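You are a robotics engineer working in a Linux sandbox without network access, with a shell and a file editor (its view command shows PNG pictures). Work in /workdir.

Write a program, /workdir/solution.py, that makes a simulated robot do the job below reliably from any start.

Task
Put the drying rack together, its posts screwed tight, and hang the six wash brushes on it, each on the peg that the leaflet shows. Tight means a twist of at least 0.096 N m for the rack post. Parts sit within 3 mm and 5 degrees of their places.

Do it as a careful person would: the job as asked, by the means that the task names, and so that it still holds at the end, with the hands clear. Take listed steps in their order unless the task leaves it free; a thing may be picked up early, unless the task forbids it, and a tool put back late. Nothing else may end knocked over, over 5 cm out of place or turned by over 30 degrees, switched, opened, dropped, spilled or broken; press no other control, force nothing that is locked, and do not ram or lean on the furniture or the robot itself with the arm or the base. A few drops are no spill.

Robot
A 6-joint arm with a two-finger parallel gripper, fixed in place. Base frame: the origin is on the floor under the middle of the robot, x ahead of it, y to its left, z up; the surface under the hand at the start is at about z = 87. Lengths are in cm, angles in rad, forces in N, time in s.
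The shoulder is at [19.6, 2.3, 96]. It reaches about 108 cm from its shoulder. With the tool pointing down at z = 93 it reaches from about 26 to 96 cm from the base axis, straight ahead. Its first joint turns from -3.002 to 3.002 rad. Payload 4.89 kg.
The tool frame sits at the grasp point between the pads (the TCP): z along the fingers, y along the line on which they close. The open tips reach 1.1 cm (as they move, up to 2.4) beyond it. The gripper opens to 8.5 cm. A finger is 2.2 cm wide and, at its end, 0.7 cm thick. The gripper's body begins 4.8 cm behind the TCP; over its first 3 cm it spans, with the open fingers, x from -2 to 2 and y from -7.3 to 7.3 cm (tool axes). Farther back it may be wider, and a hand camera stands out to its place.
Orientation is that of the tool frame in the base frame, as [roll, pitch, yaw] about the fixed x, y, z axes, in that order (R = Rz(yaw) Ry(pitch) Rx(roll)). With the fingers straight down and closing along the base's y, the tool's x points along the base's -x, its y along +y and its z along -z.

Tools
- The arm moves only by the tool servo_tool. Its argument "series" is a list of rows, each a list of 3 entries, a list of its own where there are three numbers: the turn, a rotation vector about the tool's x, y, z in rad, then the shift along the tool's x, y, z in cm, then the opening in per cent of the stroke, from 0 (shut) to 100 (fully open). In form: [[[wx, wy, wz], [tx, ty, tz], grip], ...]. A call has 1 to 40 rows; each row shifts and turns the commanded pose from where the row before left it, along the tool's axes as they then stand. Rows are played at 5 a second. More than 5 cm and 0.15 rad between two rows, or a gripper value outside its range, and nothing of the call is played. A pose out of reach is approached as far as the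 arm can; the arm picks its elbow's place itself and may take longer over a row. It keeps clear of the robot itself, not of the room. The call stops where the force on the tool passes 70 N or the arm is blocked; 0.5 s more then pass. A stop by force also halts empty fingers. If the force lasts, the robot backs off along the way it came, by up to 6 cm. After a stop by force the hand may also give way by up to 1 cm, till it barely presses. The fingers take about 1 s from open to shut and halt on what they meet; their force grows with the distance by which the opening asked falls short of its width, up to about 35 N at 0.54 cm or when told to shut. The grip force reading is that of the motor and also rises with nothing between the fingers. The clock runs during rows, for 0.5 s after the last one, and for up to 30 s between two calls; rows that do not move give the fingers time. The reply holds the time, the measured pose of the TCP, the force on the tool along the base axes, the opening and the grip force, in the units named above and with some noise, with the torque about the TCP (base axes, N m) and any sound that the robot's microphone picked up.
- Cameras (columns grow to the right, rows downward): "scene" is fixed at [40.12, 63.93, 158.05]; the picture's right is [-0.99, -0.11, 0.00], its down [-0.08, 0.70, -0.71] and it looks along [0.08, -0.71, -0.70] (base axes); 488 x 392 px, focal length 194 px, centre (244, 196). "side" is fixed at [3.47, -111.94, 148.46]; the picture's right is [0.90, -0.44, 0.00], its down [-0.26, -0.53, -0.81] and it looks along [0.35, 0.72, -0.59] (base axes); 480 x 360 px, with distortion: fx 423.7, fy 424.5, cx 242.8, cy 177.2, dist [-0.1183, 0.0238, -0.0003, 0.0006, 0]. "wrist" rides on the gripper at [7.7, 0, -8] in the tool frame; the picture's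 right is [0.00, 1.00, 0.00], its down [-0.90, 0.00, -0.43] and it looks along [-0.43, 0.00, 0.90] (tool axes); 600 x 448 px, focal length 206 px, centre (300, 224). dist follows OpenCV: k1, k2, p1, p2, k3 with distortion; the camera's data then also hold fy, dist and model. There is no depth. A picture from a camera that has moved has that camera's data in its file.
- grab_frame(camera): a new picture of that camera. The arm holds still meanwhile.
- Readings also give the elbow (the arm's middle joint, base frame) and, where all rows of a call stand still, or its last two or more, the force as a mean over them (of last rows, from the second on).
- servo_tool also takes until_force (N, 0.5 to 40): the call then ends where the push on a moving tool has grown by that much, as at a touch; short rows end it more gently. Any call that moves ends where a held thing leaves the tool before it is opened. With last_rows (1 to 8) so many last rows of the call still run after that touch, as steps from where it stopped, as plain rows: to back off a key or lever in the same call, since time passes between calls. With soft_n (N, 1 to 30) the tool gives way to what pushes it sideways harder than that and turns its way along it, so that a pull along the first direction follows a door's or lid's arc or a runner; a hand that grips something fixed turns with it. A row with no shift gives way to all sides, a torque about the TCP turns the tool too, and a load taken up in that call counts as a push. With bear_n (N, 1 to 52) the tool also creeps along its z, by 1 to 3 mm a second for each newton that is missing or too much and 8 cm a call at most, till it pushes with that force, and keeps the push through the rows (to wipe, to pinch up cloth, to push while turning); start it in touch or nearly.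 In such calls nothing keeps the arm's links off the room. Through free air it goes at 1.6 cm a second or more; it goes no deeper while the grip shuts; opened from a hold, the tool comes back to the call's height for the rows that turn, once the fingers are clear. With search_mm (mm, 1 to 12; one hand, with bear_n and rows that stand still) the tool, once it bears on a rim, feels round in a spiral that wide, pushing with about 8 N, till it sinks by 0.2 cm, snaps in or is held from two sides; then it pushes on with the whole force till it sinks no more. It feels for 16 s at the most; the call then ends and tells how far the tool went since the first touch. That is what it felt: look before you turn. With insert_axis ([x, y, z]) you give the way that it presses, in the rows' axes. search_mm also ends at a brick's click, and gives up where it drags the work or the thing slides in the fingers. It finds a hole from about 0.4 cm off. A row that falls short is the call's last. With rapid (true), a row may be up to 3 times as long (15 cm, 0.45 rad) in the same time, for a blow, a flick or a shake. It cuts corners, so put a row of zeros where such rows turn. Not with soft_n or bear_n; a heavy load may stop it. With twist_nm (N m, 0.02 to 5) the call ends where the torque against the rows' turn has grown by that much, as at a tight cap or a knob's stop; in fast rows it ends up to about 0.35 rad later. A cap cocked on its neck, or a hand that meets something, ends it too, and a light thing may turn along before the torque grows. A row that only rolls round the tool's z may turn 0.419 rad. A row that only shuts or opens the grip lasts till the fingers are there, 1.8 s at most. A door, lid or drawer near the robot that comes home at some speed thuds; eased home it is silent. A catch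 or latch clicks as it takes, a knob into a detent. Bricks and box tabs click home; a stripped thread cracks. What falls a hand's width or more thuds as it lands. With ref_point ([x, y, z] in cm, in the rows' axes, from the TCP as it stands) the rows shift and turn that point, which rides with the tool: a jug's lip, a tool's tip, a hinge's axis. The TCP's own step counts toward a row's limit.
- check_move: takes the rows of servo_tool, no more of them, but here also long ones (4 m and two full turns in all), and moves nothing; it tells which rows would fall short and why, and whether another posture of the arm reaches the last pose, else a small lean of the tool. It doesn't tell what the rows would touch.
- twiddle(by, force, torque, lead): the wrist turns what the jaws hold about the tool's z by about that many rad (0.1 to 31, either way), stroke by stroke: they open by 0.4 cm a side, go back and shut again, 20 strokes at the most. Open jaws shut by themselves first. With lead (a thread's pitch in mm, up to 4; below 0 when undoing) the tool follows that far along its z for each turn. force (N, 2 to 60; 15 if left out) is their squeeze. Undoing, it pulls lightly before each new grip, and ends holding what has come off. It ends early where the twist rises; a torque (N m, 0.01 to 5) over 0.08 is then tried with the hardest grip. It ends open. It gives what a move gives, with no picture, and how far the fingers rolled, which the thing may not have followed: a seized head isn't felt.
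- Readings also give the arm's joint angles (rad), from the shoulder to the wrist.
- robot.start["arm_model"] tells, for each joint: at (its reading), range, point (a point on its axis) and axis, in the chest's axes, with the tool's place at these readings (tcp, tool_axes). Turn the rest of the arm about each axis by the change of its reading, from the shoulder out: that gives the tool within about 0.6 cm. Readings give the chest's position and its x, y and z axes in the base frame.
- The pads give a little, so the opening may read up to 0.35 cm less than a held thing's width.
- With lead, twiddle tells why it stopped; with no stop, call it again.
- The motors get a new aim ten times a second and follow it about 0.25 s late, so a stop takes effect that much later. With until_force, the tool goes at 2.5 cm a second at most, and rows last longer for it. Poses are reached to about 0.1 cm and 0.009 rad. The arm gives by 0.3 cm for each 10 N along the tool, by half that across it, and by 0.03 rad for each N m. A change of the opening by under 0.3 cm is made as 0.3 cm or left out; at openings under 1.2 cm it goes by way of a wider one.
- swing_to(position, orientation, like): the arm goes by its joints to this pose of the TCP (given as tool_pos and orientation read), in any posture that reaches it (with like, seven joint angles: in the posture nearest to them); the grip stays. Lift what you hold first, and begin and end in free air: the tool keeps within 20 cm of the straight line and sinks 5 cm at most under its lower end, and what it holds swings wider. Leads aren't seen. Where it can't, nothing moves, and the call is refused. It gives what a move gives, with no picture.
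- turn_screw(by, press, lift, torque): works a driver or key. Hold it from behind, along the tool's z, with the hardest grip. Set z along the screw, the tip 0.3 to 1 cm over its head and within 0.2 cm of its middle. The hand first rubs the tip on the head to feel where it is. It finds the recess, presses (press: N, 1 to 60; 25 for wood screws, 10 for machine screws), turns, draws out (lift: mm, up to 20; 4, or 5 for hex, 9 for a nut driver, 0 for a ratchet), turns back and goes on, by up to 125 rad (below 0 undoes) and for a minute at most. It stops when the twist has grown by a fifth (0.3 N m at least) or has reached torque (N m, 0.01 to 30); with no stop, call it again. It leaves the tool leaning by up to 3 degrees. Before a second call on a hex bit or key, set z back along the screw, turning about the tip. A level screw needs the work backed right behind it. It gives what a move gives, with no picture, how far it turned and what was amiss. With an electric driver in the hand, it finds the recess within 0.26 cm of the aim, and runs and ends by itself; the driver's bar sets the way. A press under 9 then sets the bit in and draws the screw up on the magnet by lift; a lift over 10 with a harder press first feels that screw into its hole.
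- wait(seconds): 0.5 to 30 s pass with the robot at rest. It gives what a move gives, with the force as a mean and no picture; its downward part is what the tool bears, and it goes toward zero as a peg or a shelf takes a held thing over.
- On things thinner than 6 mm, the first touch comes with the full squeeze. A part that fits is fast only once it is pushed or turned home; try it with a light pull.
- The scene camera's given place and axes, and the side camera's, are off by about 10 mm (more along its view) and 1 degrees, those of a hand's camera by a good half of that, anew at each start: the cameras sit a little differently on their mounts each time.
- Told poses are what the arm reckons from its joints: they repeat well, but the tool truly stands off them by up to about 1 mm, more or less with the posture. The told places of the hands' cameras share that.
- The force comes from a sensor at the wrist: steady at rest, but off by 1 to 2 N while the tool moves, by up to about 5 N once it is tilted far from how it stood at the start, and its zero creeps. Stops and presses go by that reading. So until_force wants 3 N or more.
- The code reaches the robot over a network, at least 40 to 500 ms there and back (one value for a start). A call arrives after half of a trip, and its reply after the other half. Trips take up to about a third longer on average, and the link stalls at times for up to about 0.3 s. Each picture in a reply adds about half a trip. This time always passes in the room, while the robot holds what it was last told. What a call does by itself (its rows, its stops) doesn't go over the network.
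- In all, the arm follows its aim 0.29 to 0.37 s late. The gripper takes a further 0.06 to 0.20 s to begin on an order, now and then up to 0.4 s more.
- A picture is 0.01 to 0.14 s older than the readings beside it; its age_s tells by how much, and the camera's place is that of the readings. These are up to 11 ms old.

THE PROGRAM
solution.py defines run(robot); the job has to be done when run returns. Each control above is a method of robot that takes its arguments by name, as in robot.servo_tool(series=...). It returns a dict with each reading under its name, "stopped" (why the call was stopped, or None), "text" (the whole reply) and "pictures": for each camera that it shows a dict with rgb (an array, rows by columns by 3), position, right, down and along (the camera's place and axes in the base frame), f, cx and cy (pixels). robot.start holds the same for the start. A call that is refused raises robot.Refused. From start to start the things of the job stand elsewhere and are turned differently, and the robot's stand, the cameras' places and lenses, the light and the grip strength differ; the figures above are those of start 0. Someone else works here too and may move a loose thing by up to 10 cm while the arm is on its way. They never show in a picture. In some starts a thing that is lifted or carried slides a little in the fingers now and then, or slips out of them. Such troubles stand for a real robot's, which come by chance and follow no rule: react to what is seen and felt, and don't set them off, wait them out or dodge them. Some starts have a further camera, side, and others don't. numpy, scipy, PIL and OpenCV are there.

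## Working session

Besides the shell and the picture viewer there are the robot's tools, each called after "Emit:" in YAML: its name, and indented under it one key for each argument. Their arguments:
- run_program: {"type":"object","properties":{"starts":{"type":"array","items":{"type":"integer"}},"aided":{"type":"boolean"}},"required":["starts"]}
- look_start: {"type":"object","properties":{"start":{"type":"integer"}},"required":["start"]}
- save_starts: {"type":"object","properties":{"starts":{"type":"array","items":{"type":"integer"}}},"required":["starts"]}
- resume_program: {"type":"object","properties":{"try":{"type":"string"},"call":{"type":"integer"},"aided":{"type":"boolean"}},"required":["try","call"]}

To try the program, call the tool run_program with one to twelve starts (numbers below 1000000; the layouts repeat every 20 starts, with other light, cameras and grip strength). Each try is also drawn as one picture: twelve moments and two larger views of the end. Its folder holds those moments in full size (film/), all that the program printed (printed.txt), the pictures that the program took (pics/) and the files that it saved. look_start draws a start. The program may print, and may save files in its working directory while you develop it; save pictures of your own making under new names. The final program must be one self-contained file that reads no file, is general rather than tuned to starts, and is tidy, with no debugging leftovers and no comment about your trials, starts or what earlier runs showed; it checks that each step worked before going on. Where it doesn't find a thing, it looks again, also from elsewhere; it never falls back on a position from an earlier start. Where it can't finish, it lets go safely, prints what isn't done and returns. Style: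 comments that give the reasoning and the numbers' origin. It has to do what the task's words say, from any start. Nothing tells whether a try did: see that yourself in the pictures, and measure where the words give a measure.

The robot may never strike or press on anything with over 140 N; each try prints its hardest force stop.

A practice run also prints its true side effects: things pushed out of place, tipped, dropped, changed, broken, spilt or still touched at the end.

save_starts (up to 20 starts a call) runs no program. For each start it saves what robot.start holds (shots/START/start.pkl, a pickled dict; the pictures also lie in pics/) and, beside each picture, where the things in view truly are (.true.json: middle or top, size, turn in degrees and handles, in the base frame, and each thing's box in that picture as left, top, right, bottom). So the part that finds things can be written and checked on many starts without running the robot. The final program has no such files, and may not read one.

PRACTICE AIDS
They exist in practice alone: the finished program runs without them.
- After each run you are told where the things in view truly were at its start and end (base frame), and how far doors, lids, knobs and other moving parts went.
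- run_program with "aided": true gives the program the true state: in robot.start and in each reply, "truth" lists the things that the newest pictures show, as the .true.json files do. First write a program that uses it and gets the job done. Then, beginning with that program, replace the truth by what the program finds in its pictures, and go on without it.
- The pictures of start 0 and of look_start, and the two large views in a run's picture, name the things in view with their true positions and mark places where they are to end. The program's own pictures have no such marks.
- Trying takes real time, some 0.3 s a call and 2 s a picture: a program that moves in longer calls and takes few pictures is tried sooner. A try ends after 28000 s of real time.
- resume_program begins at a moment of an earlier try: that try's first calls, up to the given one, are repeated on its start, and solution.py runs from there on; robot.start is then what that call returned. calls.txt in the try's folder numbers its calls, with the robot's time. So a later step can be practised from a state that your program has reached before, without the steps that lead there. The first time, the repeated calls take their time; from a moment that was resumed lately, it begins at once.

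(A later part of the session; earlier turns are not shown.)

```bash
cd /workdir && cat src/g_job.py src/x_dev.py
```

```text
# ---------------------------------------------------------------------------------------------
# Handling: taking a thing, bringing it to its seat, and letting go.
# ---------------------------------------------------------------------------------------------
def raised(T, height):
    return shift(z=height) @ T


class Handler(Bench):
    """A berth is a list of poses that a thing is to go through, the last being its seat."""

    def free_grips(self, thing, T, grips):
        """The grips that the hand can take on a thing at T, the roomiest first."""
        rooms = {opening: self.room(thing, width=opening, loaded=False) for opening in {grip.opening for grip in grips}}
        gaps = [min(rooms[grip.opening].gap(T @ grip.T, T @ grip.T @ shift(z=-grip.clear)), 0.7) for grip in grips]
        return [grips[k] for k in np.argsort(np.negative(gaps), kind="stable") if gaps[k] > 0]

    def berth_for(self, thing, grip, hold, berths):
        room = self.room(thing, width=grip.opening, loaded=False)
        return next((k for k, berth in enumerate(berths) if room.gap(*(T @ hold for T in berth)) > 0), None)

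    def serving(self, thing, grips, berths):
        return next((grip for grip in grips if self.berth_for(thing, grip, grip.T, berths) is not None), None)

    def take(self, thing, berths, grips=None):
        """Grip a thing, if possible in a way that serves at a berth, after a last close look."""
        free = self.free_grips(thing, thing.T, grips or thing.part.grips)
        if not free:
            thing.lost = True
            raise Trouble("the fingers can't get at the %s" % thing.part.name)
        grip = self.serving(thing, free, berths) or free[0]
        if abs(self.arm.width - grip.opening) > 0.25:
            self.arm.fingers(grip.opening)
        self.travel(thing.T @ grip.T @ shift(z=-grip.clear))
        found = self.measure(thing, thing.T, [self.snap()], IN_PLANE)
        if found.good:
            self.settle(thing, found.T)
        thing.lost, thing.tight = True, False  # until it is in the hand: a failed grip may shift it
        if not found.good:
            raise Trouble("the %s is not where it was" % thing.part.name)
        at = thing.T @ grip.T
        self.arm.go(at @ shift(z=1.0 - grip.clear), stride=1.0)
        if self.arm.feel(at, 6.0, stride=0.5):
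            raise Trouble("the fingers met something %.1f cm before the %s" % (apart(self.arm.T, at), thing.part.name))
        width = self.arm.fingers(grip.shut)
        if abs(width - grip.width) > 0.35:
            self.arm.fingers(grip.opening)
            raise Trouble("the fingers shut to %.1f cm on the %s" % (width, thing.part.name))
        self.held, self.grip, self.hold = thing, grip, inv(thing.T) @ self.arm.T
        thing.lost = False

    def lift(self, height):
        self.arm.go(raised(self.arm.aim, height), stride=0.7)

    def let_go(self, away=None):
        """Open, and draw the fingers back: along themselves, unless another way is given."""
        thing, grip = self.held, self.grip
        thing.T, thing.lost, self.held = self.arm.T @ inv(self.hold), True, None
        self.arm.fingers(grip.opening)
        self.arm.go(self.arm.aim @ shift(z=-grip.clear) if away is None else pose(away) @ self.arm.aim, stride=1.0)

    def regard_held(self, view):
        """See how the thing sits in the fingers. It can slide along the pads and turn between
        them, but is taken to have done so only if that fits the view clearly better."""
        T, pads = view.hand @ inv(self.hold), self.hold @ shift(z=1.5)
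        still = self.measure(self.held, T, [view], (0.15, 0.06, 0.05, 0.006, 0.015, 0.01), pads)
        slid = self.measure(self.held, T, [view], (1.2, 0.1, 1.2, 0.015, 0.25, 0.02), pads)
        found = slid if slid.merit > still.merit + 0.03 else still
        if not found.good:
            raise Trouble("the %s can't be made out in the fingers" % self.held.part.name)
        self.held.T, self.hold = found.T, inv(found.T) @ view.hand

    def regard_host(self, host, view):
        found = self.measure(host, host.T, [view], (0.25, 0, 0, 0.02) if host is self.base else (0.15, 0.1, 0.04, 0.01))
        if not found.good:
            self.base.lost = True
            raise Trouble("the %s is not where it was" % host.part.name)
        self.settle(host, found.T)

    def bring(self, thing, host, seats, stand_offs, lift, low_over=None):
        """Bring a thing to the last stand-off before one of its seats on the host, and return that
        seat. At each stand-off one view shows both the thing and the host, so that the errors of
        the camera and of the arm cancel."""
        def berths():
            return [[host.T @ shift(*offset) @ seat for offset in [*stand_offs, (0, 0, 0)]] for seat in seats]

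        if not self.held:
            self.take(thing, berths())
            self.lift(lift)
        k = self.berth_for(thing, self.grip, self.hold, berths())
        if k is None:
            self.set_down(lambda T: self.serving(thing, self.free_grips(thing, T, thing.part.grips), berths()))
            raise Trouble("the %s has to be taken another way" % thing.part.name)
        if low_over is not None and (self.arm.T @ inv(self.hold))[2, 3] < self.table + 6:
            # Stay low as far as the free table in front of the base: a slip does least harm so.
            via = self.base.T @ low_over @ self.hold
            if self.room().gap(via) > 0.5 and self.way_to(via):
                self.travel(via)
        last = len(stand_offs) - 1
        for stage in [*range(last + 1), last, last]:
            self.travel(berths()[k][stage] @ self.hold)
            view = self.snap()
            self.regard_held(view)
            self.regard_host(host, view)
            error = step_between(berths()[k][stage], thing.T)
            if stage == last and norm(error[:3]) < 0.25 and norm(error[3:]) < 0.03:
                break
        self.arm.go(berths()[k][last] @ self.hold, stride=0.5)
        # The arm's least turn, 0.009 rad, moves a post's foot by 0.13 cm: make up for it by a shift.
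        for _ in range(2):
            error = np.array(stand_offs[last]) - self.offset(host, seats[k])
            if norm(error) > 0.07:
                self.arm.go(pose(host.T[:3, :3] @ error) @ self.arm.aim)
        return seats[k]

    def offset(self, host, seat):
        """Where the held thing is, from its seat, in the host's axes."""
        return (inv(host.T) @ self.arm.T @ inv(self.hold))[:3, 3] - seat[:3, 3]

    def lower(self, seat, enough):
        """Lower the held thing onto its seat on the base, by feel. If it stops higher than
        `enough` it bears on a rim: then feel round for the way in, or else take it up again."""
        start = self.arm.aim
        self.arm.feel(raised(start, -self.offset(self.base, seat)[2] - 0.4), 4.0, stride=0.2)
        if self.offset(self.base, seat)[2] > enough:
            self.arm.play([], settle=8, bear_n=10, search_mm=4, insert_axis=(-self.arm.aim[2, :3]).tolist())
        if self.arm.width < self.grip.width - 0.35:
            raise Trouble("the %s has left the fingers" % self.held.part.name)
        *aside, high = self.offset(self.base, seat)
        if high > enough or norm(aside) > 0.6:
            self.arm.go(start, stride=0.5)
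            raise Trouble("the %s stopped %.1f cm over its seat" % (self.held.part.name, high))

    def set_down(self, serves=lambda T: True):
        """Lay the held thing on a free patch of table, in a pose that serves."""
        thing, room, rest = self.held, self.room(), self.held.part.rests[0]
        for x, y, yaw in itertools.product((0, -5, 5, -10, 10), (-13, -17, -10), ROUND):
            T = self.desk @ level(x, y, 0, yaw + np.pi / 2) @ pose(-apply(rest, thing.part.middle) * (1, 1, 0)) @ rest
            if room.gap(raised(T, 0.4) @ self.hold, raised(T, 3) @ self.hold) > 1.0 and serves(T):
                self.travel(raised(T, 3) @ self.hold)
                self.arm.feel(raised(T, -0.5) @ self.hold, 4.0)
                return self.let_go()
        raise Trouble("there is no room to lay the %s down" % thing.part.name)

    def recover(self):
        """After trouble: note if the held thing is gone, and bring empty fingers clear."""
        if self.held and (self.arm.width < self.grip.width - 0.35 or "left the tool" in (self.arm.stopped or "")):
            self.held.T, self.held.lost = self.arm.T @ inv(self.hold), True
            self.held = None
        room, back = self.room(), self.arm.aim @ shift(z=-5)
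        if not self.held and room.gap(self.arm.aim) < 1.0 and room.gaps(back)[0] is not None:
            self.arm.go(back, stride=1.0)


# ---------------------------------------------------------------------------------------------
# The job.
# ---------------------------------------------------------------------------------------------
TWIST = 0.15  # N m
HANGING = pose(turn=np.c_[Z, -X, -Y])  # a brush with its eye up and its flat side to the front
EYE_PLAY = 0.29  # cm by which a brush's eye hangs below the middle of its peg


class Job(Handler):
    def know(self, thing):
        """Make sure of the base's place, and of this thing's."""
        for one in (self.base, thing):
            if one.lost:
                self.find(one)

    def seated(self, thing, seat, slack):
        """Whether a thing, where it was last seen, is on this seat; if so, that is noted."""
        if thing is not self.held and not thing.lost and thing.part.astray(thing.T, self.base.T @ seat) < slack:
            thing.seat = seat
        return thing.seat is not None

    def confirm(self, thing, seat, views, slack, doubt=IN_PLANE):
        """Check in these views that a thing that was just let go is on its seat."""
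        base = self.measure(self.base, self.base.T, views, (0.15, 0, 0, 0.01))
        if base.good:
            self.settle(self.base, base.T)
        found = self.measure(thing, self.base.T @ seat, views, doubt)
        thing.T, thing.lost = found.T if found.good else thing.T, not found.good
        if not self.seated(thing, seat, slack):
            thing.lost = True
            raise Trouble("the %s is not seen in its place" % thing.part.name)

    # The base.

    def best_stand(self, sliding):
        """The nearest place for the base where it faces the front, is clear of the other things,
        and has its studs within the reach of a hand that points down. None if it is there."""
        base, chain = self.base, self.arm.chain
        now = inv(self.desk) @ base.T
        facing = abs(heading(now)) < 0.6
        room = self.room(base, loaded=False)
        reach = chain.radius(self.table + STUD_TOP + POST_SHOULDER - 1.0)

        def cost(T):
            short = max(norm(apply(self.desk @ T, (*stud, 0))[:2] - chain.foot[:2]) for stud in STUDS) - reach
            return apart(T, now) + 10 * abs(np.sin(heading(T) - heading(now))) + 20 * max(short, 0)

        def gap(T):
            return room.distances(frame_points(BASE.blocks(self.desk @ T)[:1]))[3:].min()

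        # The leaflet may stand askew by a quarter: the more to a side, the more to the front.
        stands = [level(x, y, 0, yaw) for x in np.arange(-10, 11.0) for y in np.arange(-14, 0.1, 0.5)
                  for yaw in np.arange(-3, 4) * 0.1 if y <= -0.25 * abs(x) - 12.2 * abs(yaw) - 0.4]
        least = min(0.7, gap(now)) - 0.1
        for T in sorted(stands, key=cost):
            if facing and cost(now) - cost(T) < 10:
                return None
            between = [now @ nudge(step_between(now, T) * s) for s in np.linspace(0, 1, 8)[1:-1]] if sliding else []
            if gap(T) > 0.7 and all(gap(step) > least for step in between):
                return self.desk @ T
        return None if facing else base.T @ spin(Z, np.pi)

    def turn_base(self):
        """The brushes can't be hung from the leaflet's side, so the recesses must face the front."""
        base = self.base
        self.know(base)
        if self.held is not base and base.T[:3, 1] @ self.desk[:3, 1] > 0.8:
            return
        goal = self.best_stand(False)
        if goal is None:
            goal = level(*base.T[:2, 3], self.table, heading(base.T))
        if not self.held:
            self.take(base, [[raised(goal, 3.7), goal]])
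            self.lift(3.7)
        self.travel(raised(goal, 3.7) @ self.hold, stride=1.5, swing=0.08)
        self.arm.feel(raised(goal, -0.6) @ self.hold, 12.0)
        self.leave_base()

    def draw_base(self):
        """Slide the base, with its dishes, nearer if a stud is out of reach."""
        base = self.base
        for _ in range(3):
            self.know(base)
            goal = self.best_stand(True)
            if goal is None:
                return
            self.take(base, [[goal]], FILLED_BASE_GRIPS)
            self.arm.feel(goal @ self.hold, 30.0, stride=0.5)
            self.leave_base()

    def leave_base(self):
        base = self.base
        self.let_go()
        self.settle(base, level(*base.T[:2, 3], self.table, heading(base.T)))
        found = self.measure(base, base.T, self.look(base.middle, 20, (0, 0.8, -0.8)), (1.0, 0, 0, 0.08))
        if not found.good:
            base.lost = True
            raise Trouble("the base is not where it was put")
        self.settle(base, found.T)

    # The parts, in the leaflet's order.

    def put_dish(self, k):
        dish, seat = self.dishes[k], shift(*RECESSES[k], RECESS_FLOOR)
        self.know(dish)
        if self.seated(dish, seat, 0.3):
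            return
        seats = sorted((seat, seat @ spin(Z, np.pi)), key=lambda T: -(self.base.T @ T)[:3, 0] @ dish.T[:3, 0])
        self.lower(self.bring(dish, self.base, seats, [(0, 0, 1.6)], 2.0), 0.3)
        self.let_go()
        self.confirm(dish, seat, [self.snap()], 0.3)

    def put_post(self, k):
        post, seat = self.posts[k], shift(*STUDS[k], BASE_TOP)
        self.know(post)
        if post.tight and self.seated(post, seat, 0.3):
            return
        # Before it is screwed, the post rests 0.45 cm over its seat; on top of the stud, 1.25 cm.
        if self.held or POST.astray(post.T, self.base.T @ raised(seat, 0.3)) > 1.2:
            seats = [seat @ spin(Z, turn - np.pi / 2) for turn in ROUND]
            self.lower(self.bring(post, self.base, seats, [(0, 0, 2.2)], 3.0), 0.85)
            if lean(self.arm.T @ DOWN) > 0.04:
                self.let_go()
                raise Trouble("the post stands on its stud, and has to be taken from above")
        else:
            self.take(post, [], POST.grips[:len(ROUND)])
        self.screw(post, self.base.T @ seat)
        views = self.look(apply(post.T, (0, 0, 10)), 24, (0.5, -0.5, 0, 1.0, -1.0), -0.6)
        self.confirm(post, seat, views, 0.3, (0.4, 0, 0, 0))

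    def screw(self, post, stud):
        """Centre the hand over the stud, and turn the post that it holds there until it is tight."""
        post.T, post.lost, self.held = stud, True, None
        self.arm.fingers(2.8)
        self.arm.go(level(*stud[:2, 3], self.arm.aim[2, 3], heading(self.arm.aim)) @ DOWN, stride=0.5)
        for _ in range(2):  # the thread has four turns of 1 mm, and a call rolls five
            self.arm.adopt(self.robot.twiddle(by=31, force=25, torque=TWIST, lead=1.0))
            post.tight = "torque asked" in (self.arm.stopped or "")
            if post.tight:
                break
        self.arm.fingers(3.6)
        self.arm.go(raised(self.arm.aim, 8), stride=1.5)
        if not post.tight:
            raise Trouble("the post does not come tight")

    def put_rail(self):
        rail, seat = self.rail, shift(0, STUDS[0][1], BASE_TOP + POST_SHOULDER)
        self.know(rail)
        if self.seated(rail, seat, 0.3):
            return
        self.bring(rail, self.base, [seat], [(0, -4.0, 2.8), (0, 0, 2.8)], 2.0, shift(0, -11, 2.5))
        self.lower(seat, 0.3)
        self.let_go()
        self.confirm(rail, seat, [self.snap()], 0.3)

    def hang_brush(self, k):
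        brush, rail = self.brushes[k], self.rail
        seat = shift(PEGS[k], -RAIL_HALF - PEG_LENGTH / 2, PEG_HEIGHT) @ HANGING
        hung = raised(rail.seat @ seat, -EYE_PLAY)
        self.know(brush)
        if self.seated(brush, hung, 0.7):
            return
        self.bring(brush, rail, [seat], [(0, -3.6, 0), (0, -2.5, 0)], 2.0, level(PEGS[k] / 2, -7.0, 3.0, np.pi / 2))
        start = self.arm.aim
        self.arm.feel(pose(-self.offset(rail, seat)[1] * rail.T[:3, 1]) @ start, 3.0, stride=0.2)
        if self.offset(rail, seat)[1] < -0.3:
            self.arm.go(start, stride=0.5)
            raise Trouble("the %s met the peg's knob" % brush.part.name)
        self.arm.go(raised(self.arm.aim, 0.07 - EYE_PLAY), stride=0.1)
        self.let_go(-4.0 * rail.T[:3, 1])
        self.confirm(brush, hung, [self.snap()], 0.7, (0.4, 0.15, 0.06, 0.1))

    def attempt(self, name, step, *details):
        for count in range(8):
            try:
                if count:
                    self.recover()
                step(*details)
                return True
            except Trouble as trouble:
                print("%s: %s" % (name, trouble))
        return False

    def work(self):
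        steps = [("find the desk", self.find_desk), ("survey", self.survey), ("turn the base", self.turn_base),
                 ("left dish", self.put_dish, 0), ("right dish", self.put_dish, 1), ("draw the base near", self.draw_base),
                 ("right post", self.put_post, 1), ("left post", self.put_post, 0), ("rail", self.put_rail)]
        steps += [(part.name, self.hang_brush, k) for k, part in enumerate(BRUSHES)]
        for step in steps:
            if not self.attempt(*step):
                print("not done:", step[0])
                return
        target = apply(self.base.T, (0, 0, 12))
        self.look(target, 30, self.from_front(target) + np.array([0, 0.4, -0.4]), -0.6)


def run(robot):
    Job(robot).work()


import pickle, time as _time
np.set_printoptions(precision=3, suppress=True, linewidth=220)
LOG = []; NOTES = []
def _dev():
    global run
    calls = [0]
    class Spy:
        def __init__(self, robot):
            self._r = robot; self.start = robot.start; self.Refused = robot.Refused
        def __getattr__(self, name):
            f = getattr(self._r, name)
            def g(**k):
                r = f(**k); calls[0] += 1
                if r.get('truth') is not None: Spy.truth = r['truth']
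                if name != 'grab_frame':
                    odd = [(a, str(b)[:120]) for a, b in r.items() if not a.startswith('stopped') and a not in ('text','pictures','truth','time','tool_pos','orientation','contact_force','ft_torque','grip_width','finger_force','joint angles','elbow','chest position','chest axes',"joints allow a turn about the tool's z of") and 'mean' not in a]
                    print('    #%d %s t%.0f' % (calls[0], name[:5], r['time']), len(k.get('series', [])), {a: b for a, b in k.items() if a not in ('series', 'insert_axis')} or '', r['tool_pos'], 'F', r['contact_force'], 'w', r['grip_width'], (r.get('stopped') or '')[:70], odd or '')
                return r
            return g
    Spy.truth = None
    snap, measure, attempt, offset = Bench.snap, Bench.measure, Job.attempt, Job.offset
    def snap2(self):
        v = snap(self); v.n = len(LOG); v.truth = Spy.truth
        LOG.append(dict(call=calls[0], jpg=cv2.imencode('.png', v.rgb.astype(np.uint8))[1], f=v.f, centre=v.centre, hand=v.hand, width=v.width, truth=Spy.truth, mount=self.lens.mount, told=self.lens.told,
                        state=[(t.T, t.lost, t.seat) for t in self.things], desk=self.desk, fixtures=list(self.fixtures), held=self.things.index(self.held) if self.held else None, hold=self.hold,
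                        grip=vars(self.grip) if self.grip else None, doubt_px=self.lens.doubt_px))
        print('    #%d view %d' % (calls[0], v.n))
        return v
    def measure2(self, thing, T, views, doubt, pivot=None):
        f = measure(self, thing, T, views, doubt, pivot)
        if not quiet[0]:
            print('      fit %s v%s s%.2f l%.2f n%d' % (thing.part.name, [v.n for v in views], f.support, f.likeness, f.count), 'step', step_between(T, f.T), 'mid', apply(f.T, thing.part.middle))
        return f
    quiet = [0]
    def hush(name):
        old = getattr(Bench, name)
        def new(self, *a, **k):
            quiet[0] += 1; t0 = _time.process_time()
            try: r = old(self, *a, **k)
            finally: quiet[0] -= 1
            rs = r if isinstance(r, list) else [r]
            print('      %s %s cpu %.1f' % (name, a[0].part.name if name == 'spot' else '', _time.process_time() - t0), *['[%s s%.2f l%.2f n%d]' % (f.T[:3, 3].round(1), f.support, f.likeness, f.count) for f in rs[:3] if f.T is not None])
            return r
        setattr(Bench, name, new)
    hush('spot'); hush('sight_base')
    def attempt2(self, name, *step):
        print('==', name, '#%d' % calls[0], 'cpu %.0f' % _time.process_time())
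        def spy(*a):
            try: step[0](*a)
            except Trouble as t: NOTES.append('#%d %s: %s' % (calls[0], name, t)); raise
        r = attempt(self, name, spy, *step[1:])
        if name.startswith('find'): print('   mount', step_between(self.lens.told, self.lens.mount), 'desk', self.desk[:3, 3], np.degrees(heading(self.desk)))
        return r
    def offset2(self, host, seat):
        o = offset(self, host, seat); print('      offset', o); return o
    Bench.snap, Bench.measure, Job.attempt, Job.offset = snap2, measure2, attempt2, offset2
    plain = run
    def run(robot):
        try: plain(Spy(robot))
        finally:
            pickle.dump(LOG, open('log.pkl', 'wb')); print('.' * 1500); print('\n'.join(NOTES)); print('cpu %.0f' % _time.process_time())
_dev()
```

```bash
cd /workdir && cat tools/log.py tools/layouts.py tools/data.py tools/t19.py tools/t20.py; ls tools runs; cat build.sh dev.sh
```

```text
from dev import *
L=load('a_geom','b_arm','c_vision','c_search','d_parts','e_room','f_bench','g_job'); globals().update(L)
class Fake:
    def __init__(s,start): s.start=start
def open_log(run,start=None):
    import re
    run=glob.glob('/workdir/runs/%s*'%run)[0]
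    G=pickle.load(open(run+'/log.pkl','rb'))
    n=int(re.search(r'start(\d+)',run).group(1))%20
    job=Job(Fake(pickle.load(open('/workdir/shots/%d/start.pkl'%n,'rb'))))
    job.lens=Lens(G[0]['told']); job.G=G
    return job
def view_of(job,n):
    g=job.G[n]
    v=View(dict(rgb=cv2.imdecode(g['jpg'],1),f=g['f'],cx=g['centre'][0]+.5,cy=g['centre'][1]+.5),g['hand'],g['width'],job.lens); v.n=n; v.truth=g['truth']
    return v
def restore(job,n):
    g=job.G[n]
    job.lens.mount=g['mount']; job.lens.doubt_px=g['doubt_px']; job.desk=g['desk']; job.fixtures=list(g['fixtures'])
    for t,(T,lost,seat) in zip(job.things,g['state']): t.T,t.lost,t.seat=T,lost,seat
    job.held=job.things[g['held']] if g['held'] is not None else None; job.hold=g['hold']
    if g['grip']:
        job.grip=Grip((0,0,0),1,1); vars(job.grip).update(g['grip'])
    job.arm.T=g['hand'].copy(); job.arm.aim=g['hand'].copy(); job.arm.width=g['width']
    return view_of(job,n)
def show(job,v,things,**k):
    return draw(L,v.behind([]),[],**k) if not things else _show(job,v,things,**k)
def _show(job,view,things,k=3,pad=20,label=None,gamma=1,crop=True):
    im=cv2.resize(np.clip(255*(view.rgb[:,:,::-1]/255)**gamma,0,255).astype(np.uint8),None,fx=k,fy=k,interpolation=cv2.INTER_CUBIC); allp=[]
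    for th in things:
        th,T=th if isinstance(th,tuple) else (th,th.T)
        v=view.behind(job.blocks(th,*[o for o in job.things if o.lost]))
        t=Trace(th.part.edges,T,v,3)
        if not t.count: continue
        o,s=t.nearest(0.7); allp.append(t.uv)
        for p,oo,ss in zip(t.uv,o,s):
            cv2.circle(im,tuple(np.rint(((p+0.5)*k-0.5)*8).astype(int)),7,(0,255,0) if abs(oo)<0.6 and ss>0.3 else (255,0,255),-1,cv2.LINE_AA,3)
    if crop and allp:
        p=np.vstack(allp); a=np.maximum(p.min(0)-pad,0).astype(int)*k; b=(p.max(0)+pad).astype(int)*k
        im=im[a[1]:b[1],a[0]:b[0]].copy()
    cv2.putText(im,label or 'v%d'%view.n,(5,18),0,.55,(0,255,255),2)
    return im
import json,glob,pickle,numpy as np
def layout(s):
    th={}
    for f in sorted(glob.glob(f'/workdir/shots/{s}/pics/*.true.json')):
        j=json.load(open(f)); j=j if isinstance(j,list) else j.get('things',j)
        for t in j: th[(t['name'],tuple(t['centre']))]=t
    return list(th.values()),pickle.load(open(f'/workdir/shots/{s}/start.pkl','rb'))
from dev import *
import json
RUNS=['011_start1','011_start2','011_start6','011_start10','011_start11','011_start12','014_start23','014_start30','014_start35','014_start36']
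def views_of(L,run):
    S=pickle.load(open('/workdir/runs/'+run+'/shots.pkl','rb'))
    s=S[0]; told=np.linalg.inv(L['pose'](s['p'],s['R']))@L['told_camera'](s['pic'])
    lens=L['Lens'](told); V=[]; th={}
    for s in S:
        H=L['pose'](s['p'],(L['told_camera'](s['pic'])@np.linalg.inv(told))[:3,:3])
        v=L['View'](s['pic'],H,s['gw'],lens); v.tag=s['tag']; V.append(v)
        for t in s['truth'] or []: th[(t['name'],tuple(t['centre']))]=t
    return V,lens,list(th.values())
SZ={"red": (3.4, 15.1), "yellow": (3.0, 14.7), "green": (2.6, 14.3),"blue": (2.2, 13.9), "white": (1.8, 13.5), "black": (1.4, 13.1)}
def true_poses(L,th):
    level,shift=L['level'],L['shift']; out={}
    for t in th:
        n=t['name']; c=t['centre']; y=np.radians(t.get('yaw',0))
        def add(k,T): out.setdefault(k,[]).append(T)
        if n=='drying rack base': add('base',level(*c[:2],87,y))
        if n=='drip dish': add('dish',level(*c[:2],87,y))
        if n=='peg rail': add('rail',level(*c[:2],87,y)@shift(0,1.55,0))
        if n=='post holder': add('holder',level(*c[:2],87,y))
        if n=='brush rest': add('rest',level(*c[:2],87,y))
        if n=='rack post': add('post',level(*c[:2],88.2,0))
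        if 'wash' in n: k=n.split()[0]; add(k,level(*c[:2],88.55,y+np.pi/2)@shift(SZ[k][1]/2-.94))
    return out
from log import *
for run in sys.argv[1:]:
    job=open_log(run); print(run)
    last={}
    for n,g in enumerate(job.G):
        T={t['name']:t for t in g['truth'] or []}
        if 'peg rail' not in T or T['peg rail']['centre'][2]<105: continue
        r=T['peg rail']; R=level(*r['centre'],np.radians(r['yaw']))
        st=job.G[min(n+1,len(job.G)-1)]['state']
        Rm=st[job.things.index(job.rail)][0]
        R=level(*r['centre'],heading(Rm))
        out=[]
        for k,b in enumerate(job.brushes):
            t=T.get(b.part.name.replace(' ',' wash '))
            if t and t['centre'][2]>95:
                p=apply(inv(R),t['centre'])-(PEGS[k],-1.2,-0.29-(t['size'][2]/2-.94))
                out.append('%s%s %5.2f %5.2f %5.2f y%d t%d'%('*' if g['held']==job.things.index(b) else ' ',b.part.name[:3],*p,t['yaw']-r['yaw'],t['tilt']))
        print(n,'rail',r['centre'],r['tilt'],'|'.join(out))
from log import *
ims=[]
for run,ns in (('017_start0',(30,34,44,48,52)),('017_start5',(64,72,80))):
    job=open_log(run)
    for n in ns:
        v=restore(job,n)
        im=show(job,v,[job.held],k=6,pad=12,gamma=.8); ims.append(im)
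tile(ims,'../my/s.png')
runs:
002_start1
003_start0
004_start0
005_start0
006_start0
007_start0
008_start0
009_start0
010_start0
011_start1
011_start10
011_start11
011_start12
011_start13
011_start2
011_start3
011_start5
011_start6
011_start9
012_start13
013_start18
014_start23
014_start25
014_start30
014_start35
014_start36
014_start37
015_start0
016_start0
017_start0
017_start16
017_start5

tools:
ba0.py
ba1.py
c.py
cal.pkl
crop.py
data.py
dev.py
layouts.py
log.py
model.py
montage0.py
ortho.py
sheet.py
t1.py
t10.py
t11.py
t12.py
t13.py
t13.txt
t14.py
t15.py
t16.py
t17.py
t18.py
t19.py
t2.py
t20.py
t21.py
t22.py
t23.py
t3.py
t4.py
t5.py
t6.py
t7.py
t8.py
t9.py
z.py
#!/bin/bash
cd /workdir; (for n in "$@"; do cat src/$n.py; done) > solution.py; python3 -c "import ast;ast.parse(open('solution.py').read())"
#!/bin/bash
cd /workdir; ./build.sh a_geom b_arm c_vision c_search d_parts e_room f_bench g_job x_dev "$@"
```

```bash
cd /workdir && ls runs/017_start0 runs/017_start0/film | head -40; cat tools/dev.py; grep -v "^      " runs/017_start0/printed.txt | cut -c1-200 | sed -n 1,110p
```

```text
runs/017_start0:
calls.txt
film
film.png
log.pkl
pics
printed.txt
solution.py

runs/017_start0/film:
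00_0s.png
01_19s.png
02_43s.png
03_81s.png
04_97s.png
05_119s.png
06_142s.png
07_262s.png
08_386s.png
09_454s.png
10_533s.png
11_602s.png
import pickle,cv2,numpy as np,sys,glob
np.set_printoptions(precision=3,suppress=True,linewidth=200)
def load(*names):
    g={}
    exec(compile(''.join(open(f'/workdir/src/{n}.py').read() for n in names),'lib','exec'),g)
    return g
def old_views(L,run,mode='mix'):
    S=[s for s in pickle.load(open(run+'/shots.pkl','rb'))]
    W=[s for s in S if s['pic']['rgb'].shape[1]==600]
    M=[np.linalg.inv(L['pose'](s['p'],s['R']))@L['told_camera'](s['pic']) for s in W]
    st=np.array([L['step_between'](M[0],m) for m in M])
    lens=L['Lens'](M[0]@L['nudge'](np.median(st,0))); lens.mount[:3,3]=[7.7,0,-8]
    V=[]
    for s in S:
        H=L['pose'](s['p'],s['R']); C=L['told_camera'](s['pic'])@np.linalg.inv(lens.mount)
        if mode=='mix': H[:3,:3]=C[:3,:3]
        if mode=='cam': H=C; H[:3,3]-=[-0.012,0.081,-0.01]
        v=L['View'](s['pic'],H,8.5 if s['gw'] is None else s['gw'],lens) if s['pic']['rgb'].shape[1]==600 else None
        if v: v.tag=s['tag']
        V.append(v)
    return V,lens,st
def draw(L,view,items,k=3,crop=True,pad=15,mask=False,label=None,gamma=1):
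    im=cv2.resize(np.clip(255*(view.rgb[:,:,::-1]/255)**gamma,0,255).astype(np.uint8),None,fx=k,fy=k,interpolation=cv2.INTER_CUBIC)
    allp=[]
    for e,T in items:
        t=L['Trace'](e,T,view,3)
        if not t.count: continue
        o,s=t.nearest(0.7); allp.append(t.uv)
        for p,oo,ss in zip(t.uv,o,s):
            good=abs(oo)<0.6 and ss>0.3
            cv2.circle(im,tuple(np.rint(((p+0.5)*k-0.5)*8).astype(int)),6,(0,255,0) if good else (255,0,255),-1,cv2.LINE_AA,3)
    if mask:
        m=cv2.resize(view.free(),None,fx=k,fy=k,interpolation=cv2.INTER_NEAREST)
        im[cv2.morphologyEx(m,cv2.MORPH_GRADIENT,np.ones((2,2),np.uint8))>0]=(255,255,0)
    if crop and allp:
        p=np.vstack(allp); a=np.maximum(p.min(0)-pad,0).astype(int)*k; b=(p.max(0)+pad).astype(int)*k
        im=im[a[1]:b[1],a[0]:b[0]].copy()
    if label: cv2.putText(im,label,(5,18),0,.55,(0,255,255),2)
    return im
def tile(ims,out,W=1800):
    rows=[[]];w=0
    for i in ims:
        if w+i.shape[1]>W and rows[-1]: rows.append([]);w=0
        rows[-1].append(i[:,:W]);w+=i.shape[1]
    R=[]
    for r in rows:
        H=max(i.shape[0] for i in r); r=np.hstack([cv2.copyMakeBorder(i,0,H-i.shape[0],0,0,0) for i in r]); R.append(r)
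    W=max(r.shape[1] for r in R)
    cv2.imwrite(out,np.vstack([cv2.copyMakeBorder(r,0,2,0,W-r.shape[1],0) for r in R]))
== find the desk #0 cpu 0
    #1 servo t3 11  [29.4, -41.95, 118.03] F [-0.6, -0.4, -0.6] w 8.53  
    #2 view 0
    #3 servo t5 3  [32.36, -40.14, 118.05] F [-0.5, -0.8, -0.3] w 8.53  
    #4 view 1
    #5 servo t9 11  [44.98, -64.03, 112.09] F [-0.2, -0.1, 0.0] w 8.53  
    #6 view 2
    #7 servo t13 15  [45.62, -61.41, 112.09] F [0.0, -0.4, 0.1] w 8.53  
    #8 view 3
    #9 servo t19 28  [42.29, -63.35, 112.11] F [0.3, 0.3, -0.1] w 8.53  
    #10 view 4
    #11 servo t26 17  [47.91, -62.86, 106.63] F [-0.2, 0.7, 0.2] w 8.53  
    #12 view 5
    #13 servo t30 14  [40.83, -65.53, 97.22] F [0.6, 0.4, -0.1] w 8.53  
    #14 view 6
    #15 servo t36 22  [47.77, -61.04, 97.21] F [-0.3, -0.1, -0.1] w 8.53  
    #16 view 7
    #17 servo t39 6  [50.43, -62.47, 95.36] F [-0.3, 1.5, 0.2] w 8.53  
    #18 view 8
    #19 servo t43 10  [44.2, -62.98, 99.83] F [-0.2, -1.0, -0.2] w 8.53  
    #20 view 9
   mount [-0.105  0.53  -0.966  0.001 -0.001  0.   ] desk [ 46.427 -61.904  86.956] -89.20923850634074
== survey #20 cpu 10
    #21 servo t47 10  [36.8, -59.9, 117.23] F [0.4, 0.1, -0.3] w 8.53  
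    #22 view 10
    #23 servo t50 10  [38.43, -35.83, 117.22] F [0.2, -0.2, -0.1] w 8.53  
    #24 view 11
    #25 servo t53 10  [40.42, -44.18, 117.23] F [0.0, 0.8, 0.5] w 8.53  
    #26 view 12
== turn the base #26 cpu 29
== left dish #26 cpu 29
    #27 servo t74 2  [40.42, -44.18, 117.23] F [0.2, 0.6, 0.7] w 5.45  
    #28 servo t77 10  [36.76, -56.58, 95.05] F [0.0, 0.1, 0.3] w 5.45  
    #29 view 13
    #30 servo t78 3  [36.7, -56.6, 94.08] F [0.2, 0.1, 0.8] w 5.45  
    #31 servo t81 9 {'until_force': 6.0} [36.7, -56.62, 90.1] F [0.5, -0.1, 0.7] w 5.45  
    #32 servo t82 2  [36.71, -56.62, 90.12] F [0.8, 0.1, 0.8] w 4.0  
    #33 servo t84 4  [36.69, -56.61, 92.07] F [0.0, 0.2, -0.3] w 4.0  
    #34 servo t86 5  [44.65, -56.14, 93.01] F [0.0, 0.0, -0.2] w 4.0  
    #35 view 14
    #36 servo t87 2  [44.66, -56.13, 92.89] F [-0.2, 0.1, 0.0] w 4.0  
    #37 servo t90 12 {'until_force': 4.0} [44.63, -56.12, 91.4] F [0.0, -0.6, 0.8] w 4.0 stopped in row 10: the force on the tool changed by as much as was ask 
    #38 servo t91 2  [44.63, -56.11, 91.4] F [0.1, -0.4, 0.7] w 5.39  
    #39 servo t93 7  [44.62, -56.06, 96.43] F [0.1, -0.3, -0.4] w 5.39  
    #40 view 15
== right dish #40 cpu 30
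    #41 servo t96 7  [36.41, -69.41, 95.14] F [0.4, 0.5, -0.1] w 5.39  
    #42 view 16
    #43 servo t97 3  [36.42, -69.51, 94.13] F [0.0, 0.1, 0.6] w 5.39  
    #44 servo t100 9 {'until_force': 6.0} [36.4, -69.48, 90.14] F [-0.2, 0.0, 0.5] w 5.39  
    #45 servo t101 2  [36.4, -69.48, 90.15] F [-0.3, 0.2, 0.5] w 4.0  
    #46 servo t103 4  [36.4, -69.46, 92.13] F [0.3, -0.4, -0.5] w 4.0  
    #47 servo t104 5  [44.86, -67.63, 93.08] F [-0.1, 0.2, 0.1] w 4.0  
    #48 view 17
    #49 servo t106 2  [44.83, -67.62, 92.96] F [0.1, -0.2, -0.2] w 4.0  
    #50 servo t108 12 {'until_force': 4.0} [44.85, -67.64, 91.47] F [0.3, -0.8, 0.8] w 4.0 stopped in row 11: the force on the tool changed by as much as was ask 
    #51 servo t110 2  [44.85, -67.63, 91.47] F [0.2, -0.1, 0.5] w 5.39  
    #52 servo t112 6  [44.84, -67.61, 96.47] F [0.0, -0.1, -0.8] w 5.39  
    #53 view 18
== draw the base near #53 cpu 30
== right post #53 cpu 30
    #54 servo t114 2  [44.84, -67.61, 96.46] F [0.2, -0.2, -0.9] w 3.6  
    #55 servo t119 22  [48.25, -36.18, 111.2] F [0.2, 0.1, -0.1] w 3.6  
    #56 view 19
    #57 servo t120 3  [48.24, -36.18, 110.22] F [-0.4, -0.2, 0.2] w 3.6  
    #58 servo t124 16 {'until_force': 6.0} [48.25, -36.19, 103.14] F [0.1, -0.2, 0.7] w 3.6  
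    #59 servo t126 2  [48.25, -36.19, 103.15] F [-0.2, 0.1, 0.8] w 2.0  
    #60 servo t128 6  [48.24, -36.19, 106.16] F [0.1, 0.3, -1.3] w 2.0  
    #61 servo t135 30  [48.82, -69.46, 106.06] F [0.3, 0.3, -0.3] w 2.0  
    #62 view 20
    #63 servo t136 2  [48.94, -69.47, 106.0] F [0.1, 0.3, -0.6] w 2.0  
    #64 servo t137 2  [48.95, -69.36, 106.06] F [0.2, -0.2, -0.5] w 2.0  
    #65 servo t140 14 {'until_force': 4.0} [49.0, -69.49, 104.38] F [0.9, -2.9, -2.0] w 2.0 stopped in row 11: the force on the tool changed by as much as was ask 
    #66 servo t141 2  [48.88, -69.38, 104.39] F [0.3, 0.0, 0.4] w 2.87  
    #67 servo t142 2  [48.92, -69.31, 104.38] F [0.3, -0.1, 0.2] w 2.87  
    #68 twidd t211 0 {'by': 31, 'force': 25, 'torque': 0.15, 'lead': 1.0} [49.0, -69.47, 104.18] F [0.2, -0.1, 0.2] w 2.96  [('fingers rolled', '20.071'), ('strokes', '7')]
    #69 twidd t248 0 {'by': 31, 'force': 25, 'torque': 0.15, 'lead': 1.0} [48.95, -69.46, 104.13] F [0.4, -0.1, 0.2] w 2.96 the twist at the wrist rose to the torque asked for [('fingers rolled', '4.9
    #70 servo t249 2  [48.95, -69.46, 104.13] F [0.6, -0.1, 0.1] w 3.65  
    #71 servo t252 7  [48.99, -69.48, 112.06] F [0.4, -0.2, -0.2] w 3.65  
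    #72 servo t255 13  [44.2, -66.64, 112.78] F [1.3, -1.9, -1.9] w 3.65  
    #73 view 21
== left post #73 cpu 31
    #74 servo t261 25  [47.97, -29.8, 111.27] F [0.4, -0.6, -0.1] w 3.65  
    #75 view 22
    #76 servo t262 3  [47.77, -29.83, 110.26] F [0.4, -0.3, 0.8] w 3.65  
    #77 servo t266 15 {'until_force': 6.0} [47.77, -29.76, 103.23] F [0.3, -0.2, 0.8] w 3.65  
    #78 servo t268 2  [47.77, -29.76, 103.24] F [0.1, -0.3, 0.9] w 2.0  
    #79 servo t270 6  [47.8, -29.78, 106.2] F [0.3, -0.4, -1.2] w 2.0  
    #80 servo t276 28  [48.69, -54.28, 106.18] F [0.3, 0.0, -1.0] w 1.97  
    #81 view 23
    #82 servo t277 2  [48.74, -54.19, 106.2] F [0.1, 0.0, -1.0] w 1.97  
    #83 servo t280 15 {'until_force': 4.0} [48.81, -54.22, 104.45] F [0.8, -0.5, 0.9] w 1.97 stopped in row 11: the force on the tool changed by as much as was ask 
    #84 servo t281 2  [48.71, -54.2, 104.46] F [0.5, -0.3, 0.5] w 2.84  
    #85 servo t282 2  [48.61, -54.15, 104.46] F [0.6, 0.0, 0.2] w 2.84  
    #86 twidd t349 0 {'by': 31, 'force': 25, 'torque': 0.15, 'lead': 1.0} [48.72, -54.19, 104.35] F [0.3, -0.5, -0.4] w 2.96  [('fingers rolled', '19.548'), ('strokes', '7')]
    #87 twidd t386 0 {'by': 31, 'force': 25, 'torque': 0.15, 'lead': 1.0} [48.81, -54.25, 104.32] F [-0.1, 0.0, 0.2] w 2.96 the twist at the wrist rose to the torque asked for [('fingers rolled', '5.1
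    #88 servo t388 2  [48.81, -54.25, 104.32] F [0.1, 0.1, 0.1] w 3.57  
    #89 servo t390 7  [48.8, -54.23, 112.28] F [0.8, -0.4, 0.1] w 3.57  
    #90 servo t394 17  [43.7, -51.98, 112.72] F [1.0, -1.9, -1.2] w 3.57  
    #91 view 24
== rail #91 cpu 32
    #92 servo t396 2  [43.7, -51.97, 112.71] F [0.8, -2.0, -1.0] w 3.97  
    #93 servo t399 12  [29.26, -60.85, 94.58] F [0.9, -0.3, 0.1] w 3.97  
    #94 view 25
    #95 servo t400 3  [29.29, -60.92, 93.61] F [-0.1, 0.2, 0.5] w 3.97  
    #96 servo t403 10 {'until_force': 6.0} [29.29, -60.88, 89.65] F [0.3, -0.2, 0.5] w 3.97  
    #97 servo t404 2  [29.29, -60.88, 89.66] F [0.2, 0.0, 0.4] w 2.41  
    #98 servo t406 4  [29.2, -60.91, 91.64] F [0.6, -0.5, -1.0] w 2.41  
    #99 servo t408 4  [35.46, -61.96, 92.16] F [-0.2, -0.6, -0.7] w 2.41  
    #100 servo t410 9  [44.92, -61.79, 111.31] F [-0.1, -0.3, -1.0] w 2.41  
```

View /workdir/start0/pics/000_side.png

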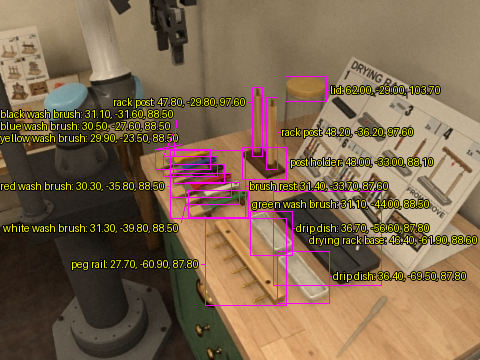

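```bash
cd /workdir && cut -c1-190 runs/017_start0/printed.txt | sed -n '/== rail/,/== green/p' | head -90
```

```text
== rail #91 cpu 32
    #92 servo t396 2  [43.7, -51.97, 112.71] F [0.8, -2.0, -1.0] w 3.97  
    #93 servo t399 12  [29.26, -60.85, 94.58] F [0.9, -0.3, 0.1] w 3.97  
    #94 view 25
      fit rail v[25] s0.75 l0.83 n448 step [ 0.076 -0.009 -0.    -0.     0.     0.   ] mid [ 27.724 -60.98   87.756]
    #95 servo t400 3  [29.29, -60.92, 93.61] F [-0.1, 0.2, 0.5] w 3.97  
    #96 servo t403 10 {'until_force': 6.0} [29.29, -60.88, 89.65] F [0.3, -0.2, 0.5] w 3.97  
    #97 servo t404 2  [29.29, -60.88, 89.66] F [0.2, 0.0, 0.4] w 2.41  
    #98 servo t406 4  [29.2, -60.91, 91.64] F [0.6, -0.5, -1.0] w 2.41  
    #99 servo t408 4  [35.46, -61.96, 92.16] F [-0.2, -0.6, -0.7] w 2.41  
    #100 servo t410 9  [44.92, -61.79, 111.31] F [-0.1, -0.3, -1.0] w 2.41  
    #101 view 26
      fit rail v[26] s0.67 l0.56 n270 step [-0.062 -0.017  0.03  -0.007  0.002 -0.001] mid [ 43.334 -61.753 109.45 ]
      fit rail v[26] s0.75 l0.56 n270 step [-0.057 -0.045  0.007 -0.026 -0.005 -0.001] mid [ 43.322 -61.753 109.456]
      fit base v[26] s0.58 l0.69 n193 step [ 0.035 -0.03  -0.    -0.     0.    -0.004] mid [ 46.432 -61.847  88.556]
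    #102 servo t412 3  [48.84, -61.85, 111.29] F [-0.5, -0.2, -0.8] w 2.41  
    #103 view 27
      fit rail v[27] s0.74 l0.51 n270 step [ 0.005 -0.005 -0.023 -0.002  0.002  0.   ] mid [ 47.286 -61.803 109.377]
      fit rail v[27] s0.72 l0.51 n275 step [ 0.003 -0.012 -0.044 -0.007  0.004  0.   ] mid [ 47.283 -61.803 109.363]
      fit base v[27] s0.98 l0.97 n61 step [-0.008 -0.025 -0.    -0.    -0.     0.001] mid [ 46.406 -61.839  88.556]
    #104 servo t413 2  [48.83, -61.85, 111.29] F [-0.5, -0.4, -0.7] w 2.41  
      offset [-0.02   0.016  2.763]
      offset [-0.02   0.016  2.763]
      offset [-0.02   0.016  2.763]
    #105 servo t417 17 {'until_force': 4.0} [48.79, -61.88, 108.53] F [1.4, 0.3, 0.6] w 2.41 stopped in row 17: the force on the tool changed by as much as was ask 
      offset [ 0.015 -0.024  0.003]
      offset [ 0.015 -0.024  0.003]
    #106 servo t419 2  [48.79, -61.88, 108.53] F [0.5, -0.3, 0.5] w 4.0  
    #107 servo t420 6  [48.65, -61.89, 113.51] F [0.1, 0.0, -0.7] w 4.0  
    #108 view 28
      fit base v[28] s0.19 l0.18 n560 step [-0.05   0.021  0.    -0.     0.    -0.   ] mid [ 46.427 -61.789  88.556]
      fit rail v[28] s0.59 l0.69 n391 step [ 0.026  0.031  0.    -0.    -0.    -0.   ] mid [ 47.288 -61.855 106.606]
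== red brush #108 cpu 33
    #109 servo t422 2  [48.65, -61.89, 113.5] F [0.2, -0.1, -0.7] w 2.73  
    #110 servo t427 20  [34.97, -35.55, 95.03] F [-0.1, 1.0, 0.3] w 2.73  
    #111 view 29
      fit red brush v[29] s0.72 l0.86 n286 step [-0.074 -0.013  0.    -0.    -0.    -0.001] mid [ 30.268 -35.771  88.506]
    #112 servo t429 3  [34.58, -35.57, 94.07] F [0.1, 1.4, 0.6] w 2.73  
    #113 servo t431 10 {'until_force': 6.0} [33.24, -35.62, 90.29] F [-0.1, 1.5, 0.4] w 2.73  
    #114 servo t433 2  [33.24, -35.62, 90.29] F [-0.2, 1.3, 0.5] w 1.36  
    #115 servo t435 4  [33.21, -35.59, 92.33] F [0.0, 1.4, 0.0] w 1.36  
    #116 servo t439 17  [40.58, -52.47, 102.96] F [4.0, -2.3, -2.6] w 1.36  
    #117 view 30
      fit red brush v[30] s0.69 l0.54 n114 step [ 0.061  0.062 -0.024  0.001 -0.01   0.002] mid [ 42.462 -52.415 100.049]
      fit red brush v[30] s0.63 l0.55 n115 step [-0.089  0.06  -0.176 -0.002  0.024 -0.002] mid [ 42.386 -52.388  99.901]
      fit rail v[30] s0.69 l0.63 n541 step [-0.014 -0.051  0.001  0.004 -0.001 -0.006] mid [ 47.233 -61.832 106.601]
    #118 servo t440 2  [41.65, -52.45, 102.87] F [3.7, -2.5, -2.3] w 1.36  
    #119 view 31
      fit red brush v[31] s0.67 l0.55 n114 step [-0.016  0.002 -0.02  -0.     0.    -0.001] mid [ 43.52  -52.408  99.925]
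      fit red brush v[31] s0.60 l0.55 n114 step [-0.139 -0.002 -0.146 -0.003  0.015 -0.005] mid [ 43.549 -52.382  99.803]
      fit rail v[31] s0.66 l0.67 n500 step [ 0.002  0.028 -0.008 -0.001 -0.001  0.   ] mid [ 47.262 -61.834 106.594]
    #120 servo t442 2  [41.65, -52.46, 102.87] F [3.9, -2.5, -1.9] w 1.36  
      offset [ 0.025 -2.513 -0.011]
      offset [ 0.025 -2.513 -0.011]
      offset [ 0.025 -2.513 -0.011]
    #121 servo t445 14 {'until_force': 3.0} [44.22, -52.36, 102.97] F [3.5, -2.8, -2.2] w 1.36  
      offset [-0.063  0.058  0.081]
    #122 servo t447 4  [44.2, -52.37, 102.75] F [3.8, -2.7, -1.7] w 1.36  
    #123 servo t448 2  [44.2, -52.37, 102.75] F [3.8, -2.8, -1.3] w 2.75  
    #124 servo t450 5  [40.18, -52.39, 102.69] F [4.7, -2.9, -1.6] w 2.75  
    #125 view 32
      fit base v[32] s0.60 l0.55 n484 step [-0.034  0.086  0.    -0.    -0.    -0.001] mid [ 46.492 -61.804  88.556]
      fit red brush v[32] s0.79 l0.85 n254 step [ 0.092 -0.021  0.305 -0.009 -0.028 -0.001] mid [ 45.926 -52.348  99.78 ]
== yellow brush #125 cpu 34
    #126 servo t454 17  [34.4, -23.24, 95.05] F [0.8, 1.1, 0.4] w 2.75  
    #127 view 33
      fit yellow brush v[33] s0.69 l0.77 n285 step [-0.077 -0.004  0.     0.    -0.    -0.001] mid [ 29.887 -23.453  88.506]
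    #128 servo t456 3  [34.01, -23.23, 94.1] F [-0.1, 0.9, 0.7] w 2.75  
    #129 servo t458 10 {'until_force': 6.0} [32.65, -23.37, 90.31] F [-0.2, 1.2, 0.3] w 2.75  
    #130 servo t460 2  [32.66, -23.36, 90.31] F [-0.1, 1.2, 0.4] w 1.36  
    #131 servo t462 4  [32.62, -23.36, 92.31] F [0.3, 1.2, -0.5] w 1.36  
    #132 servo t466 18  [40.66, -56.23, 102.93] F [4.4, -2.2, -2.2] w 1.36  
    #133 view 34
      fit yellow brush v[34] s0.57 l0.55 n114 step [ 0.022 -0.011 -0.029 -0.001  0.003 -0.004] mid [ 42.47  -56.15  100.176]
      fit yellow brush v[34] s0.61 l0.56 n114 step [-0.205  0.002 -0.259 -0.002  0.059 -0.002] mid [ 42.342 -56.146  99.96 ]
      fit rail v[34] s0.69 l0.61 n576 step [ 0.048 -0.048 -0.023  0.002 -0.002 -0.004] mid [ 47.293 -61.838 106.58 ]
    #134 servo t467 2  [41.71, -56.21, 102.99] F [4.4, -2.4, -2.1] w 1.36  
    #135 view 35
      fit yellow brush v[35] s0.47 l0.48 n114 step [ 0.026  0.     0.043 -0.    -0.009 -0.001] mid [ 43.59  -56.14  100.158]
      fit yellow brush v[35] s0.60 l0.46 n114 step [ 0.084  0.001  0.108 -0.002 -0.052  0.002] mid [ 43.8   -56.151 100.225]
      fit rail v[35] s0.70 l0.59 n553 step [-0.     0.001  0.017  0.005  0.001  0.001] mid [ 47.291 -61.84  106.589]
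    #136 servo t469 2  [41.62, -56.24, 103.0] F [3.6, -2.9, -2.7] w 1.36  
    #137 view 36
      fit yellow brush v[36] s0.59 l0.52 n114 step [ 0.001  0.004 -0.021 -0.     0.004 -0.001] mid [ 43.572 -56.163 100.138]
      fit yellow brush v[36] s0.62 l0.52 n112 step [ 0.094 -0.004  0.076 -0.003 -0.012 -0.006] mid [ 43.577 -56.139 100.232]
      fit rail v[36] s0.69 l0.60 n555 step [-0.014 -0.021 -0.01  -0.003 -0.002 -0.002] mid [ 47.272 -61.822 106.584]
    #138 servo t470 2  [41.62, -56.25, 102.93] F [4.3, -2.6, -2.5] w 1.36  
      offset [ 0.005 -2.53   0.001]
      offset [ 0.005 -2.53   0.001]
      offset [ 0.005 -2.53   0.001]
```

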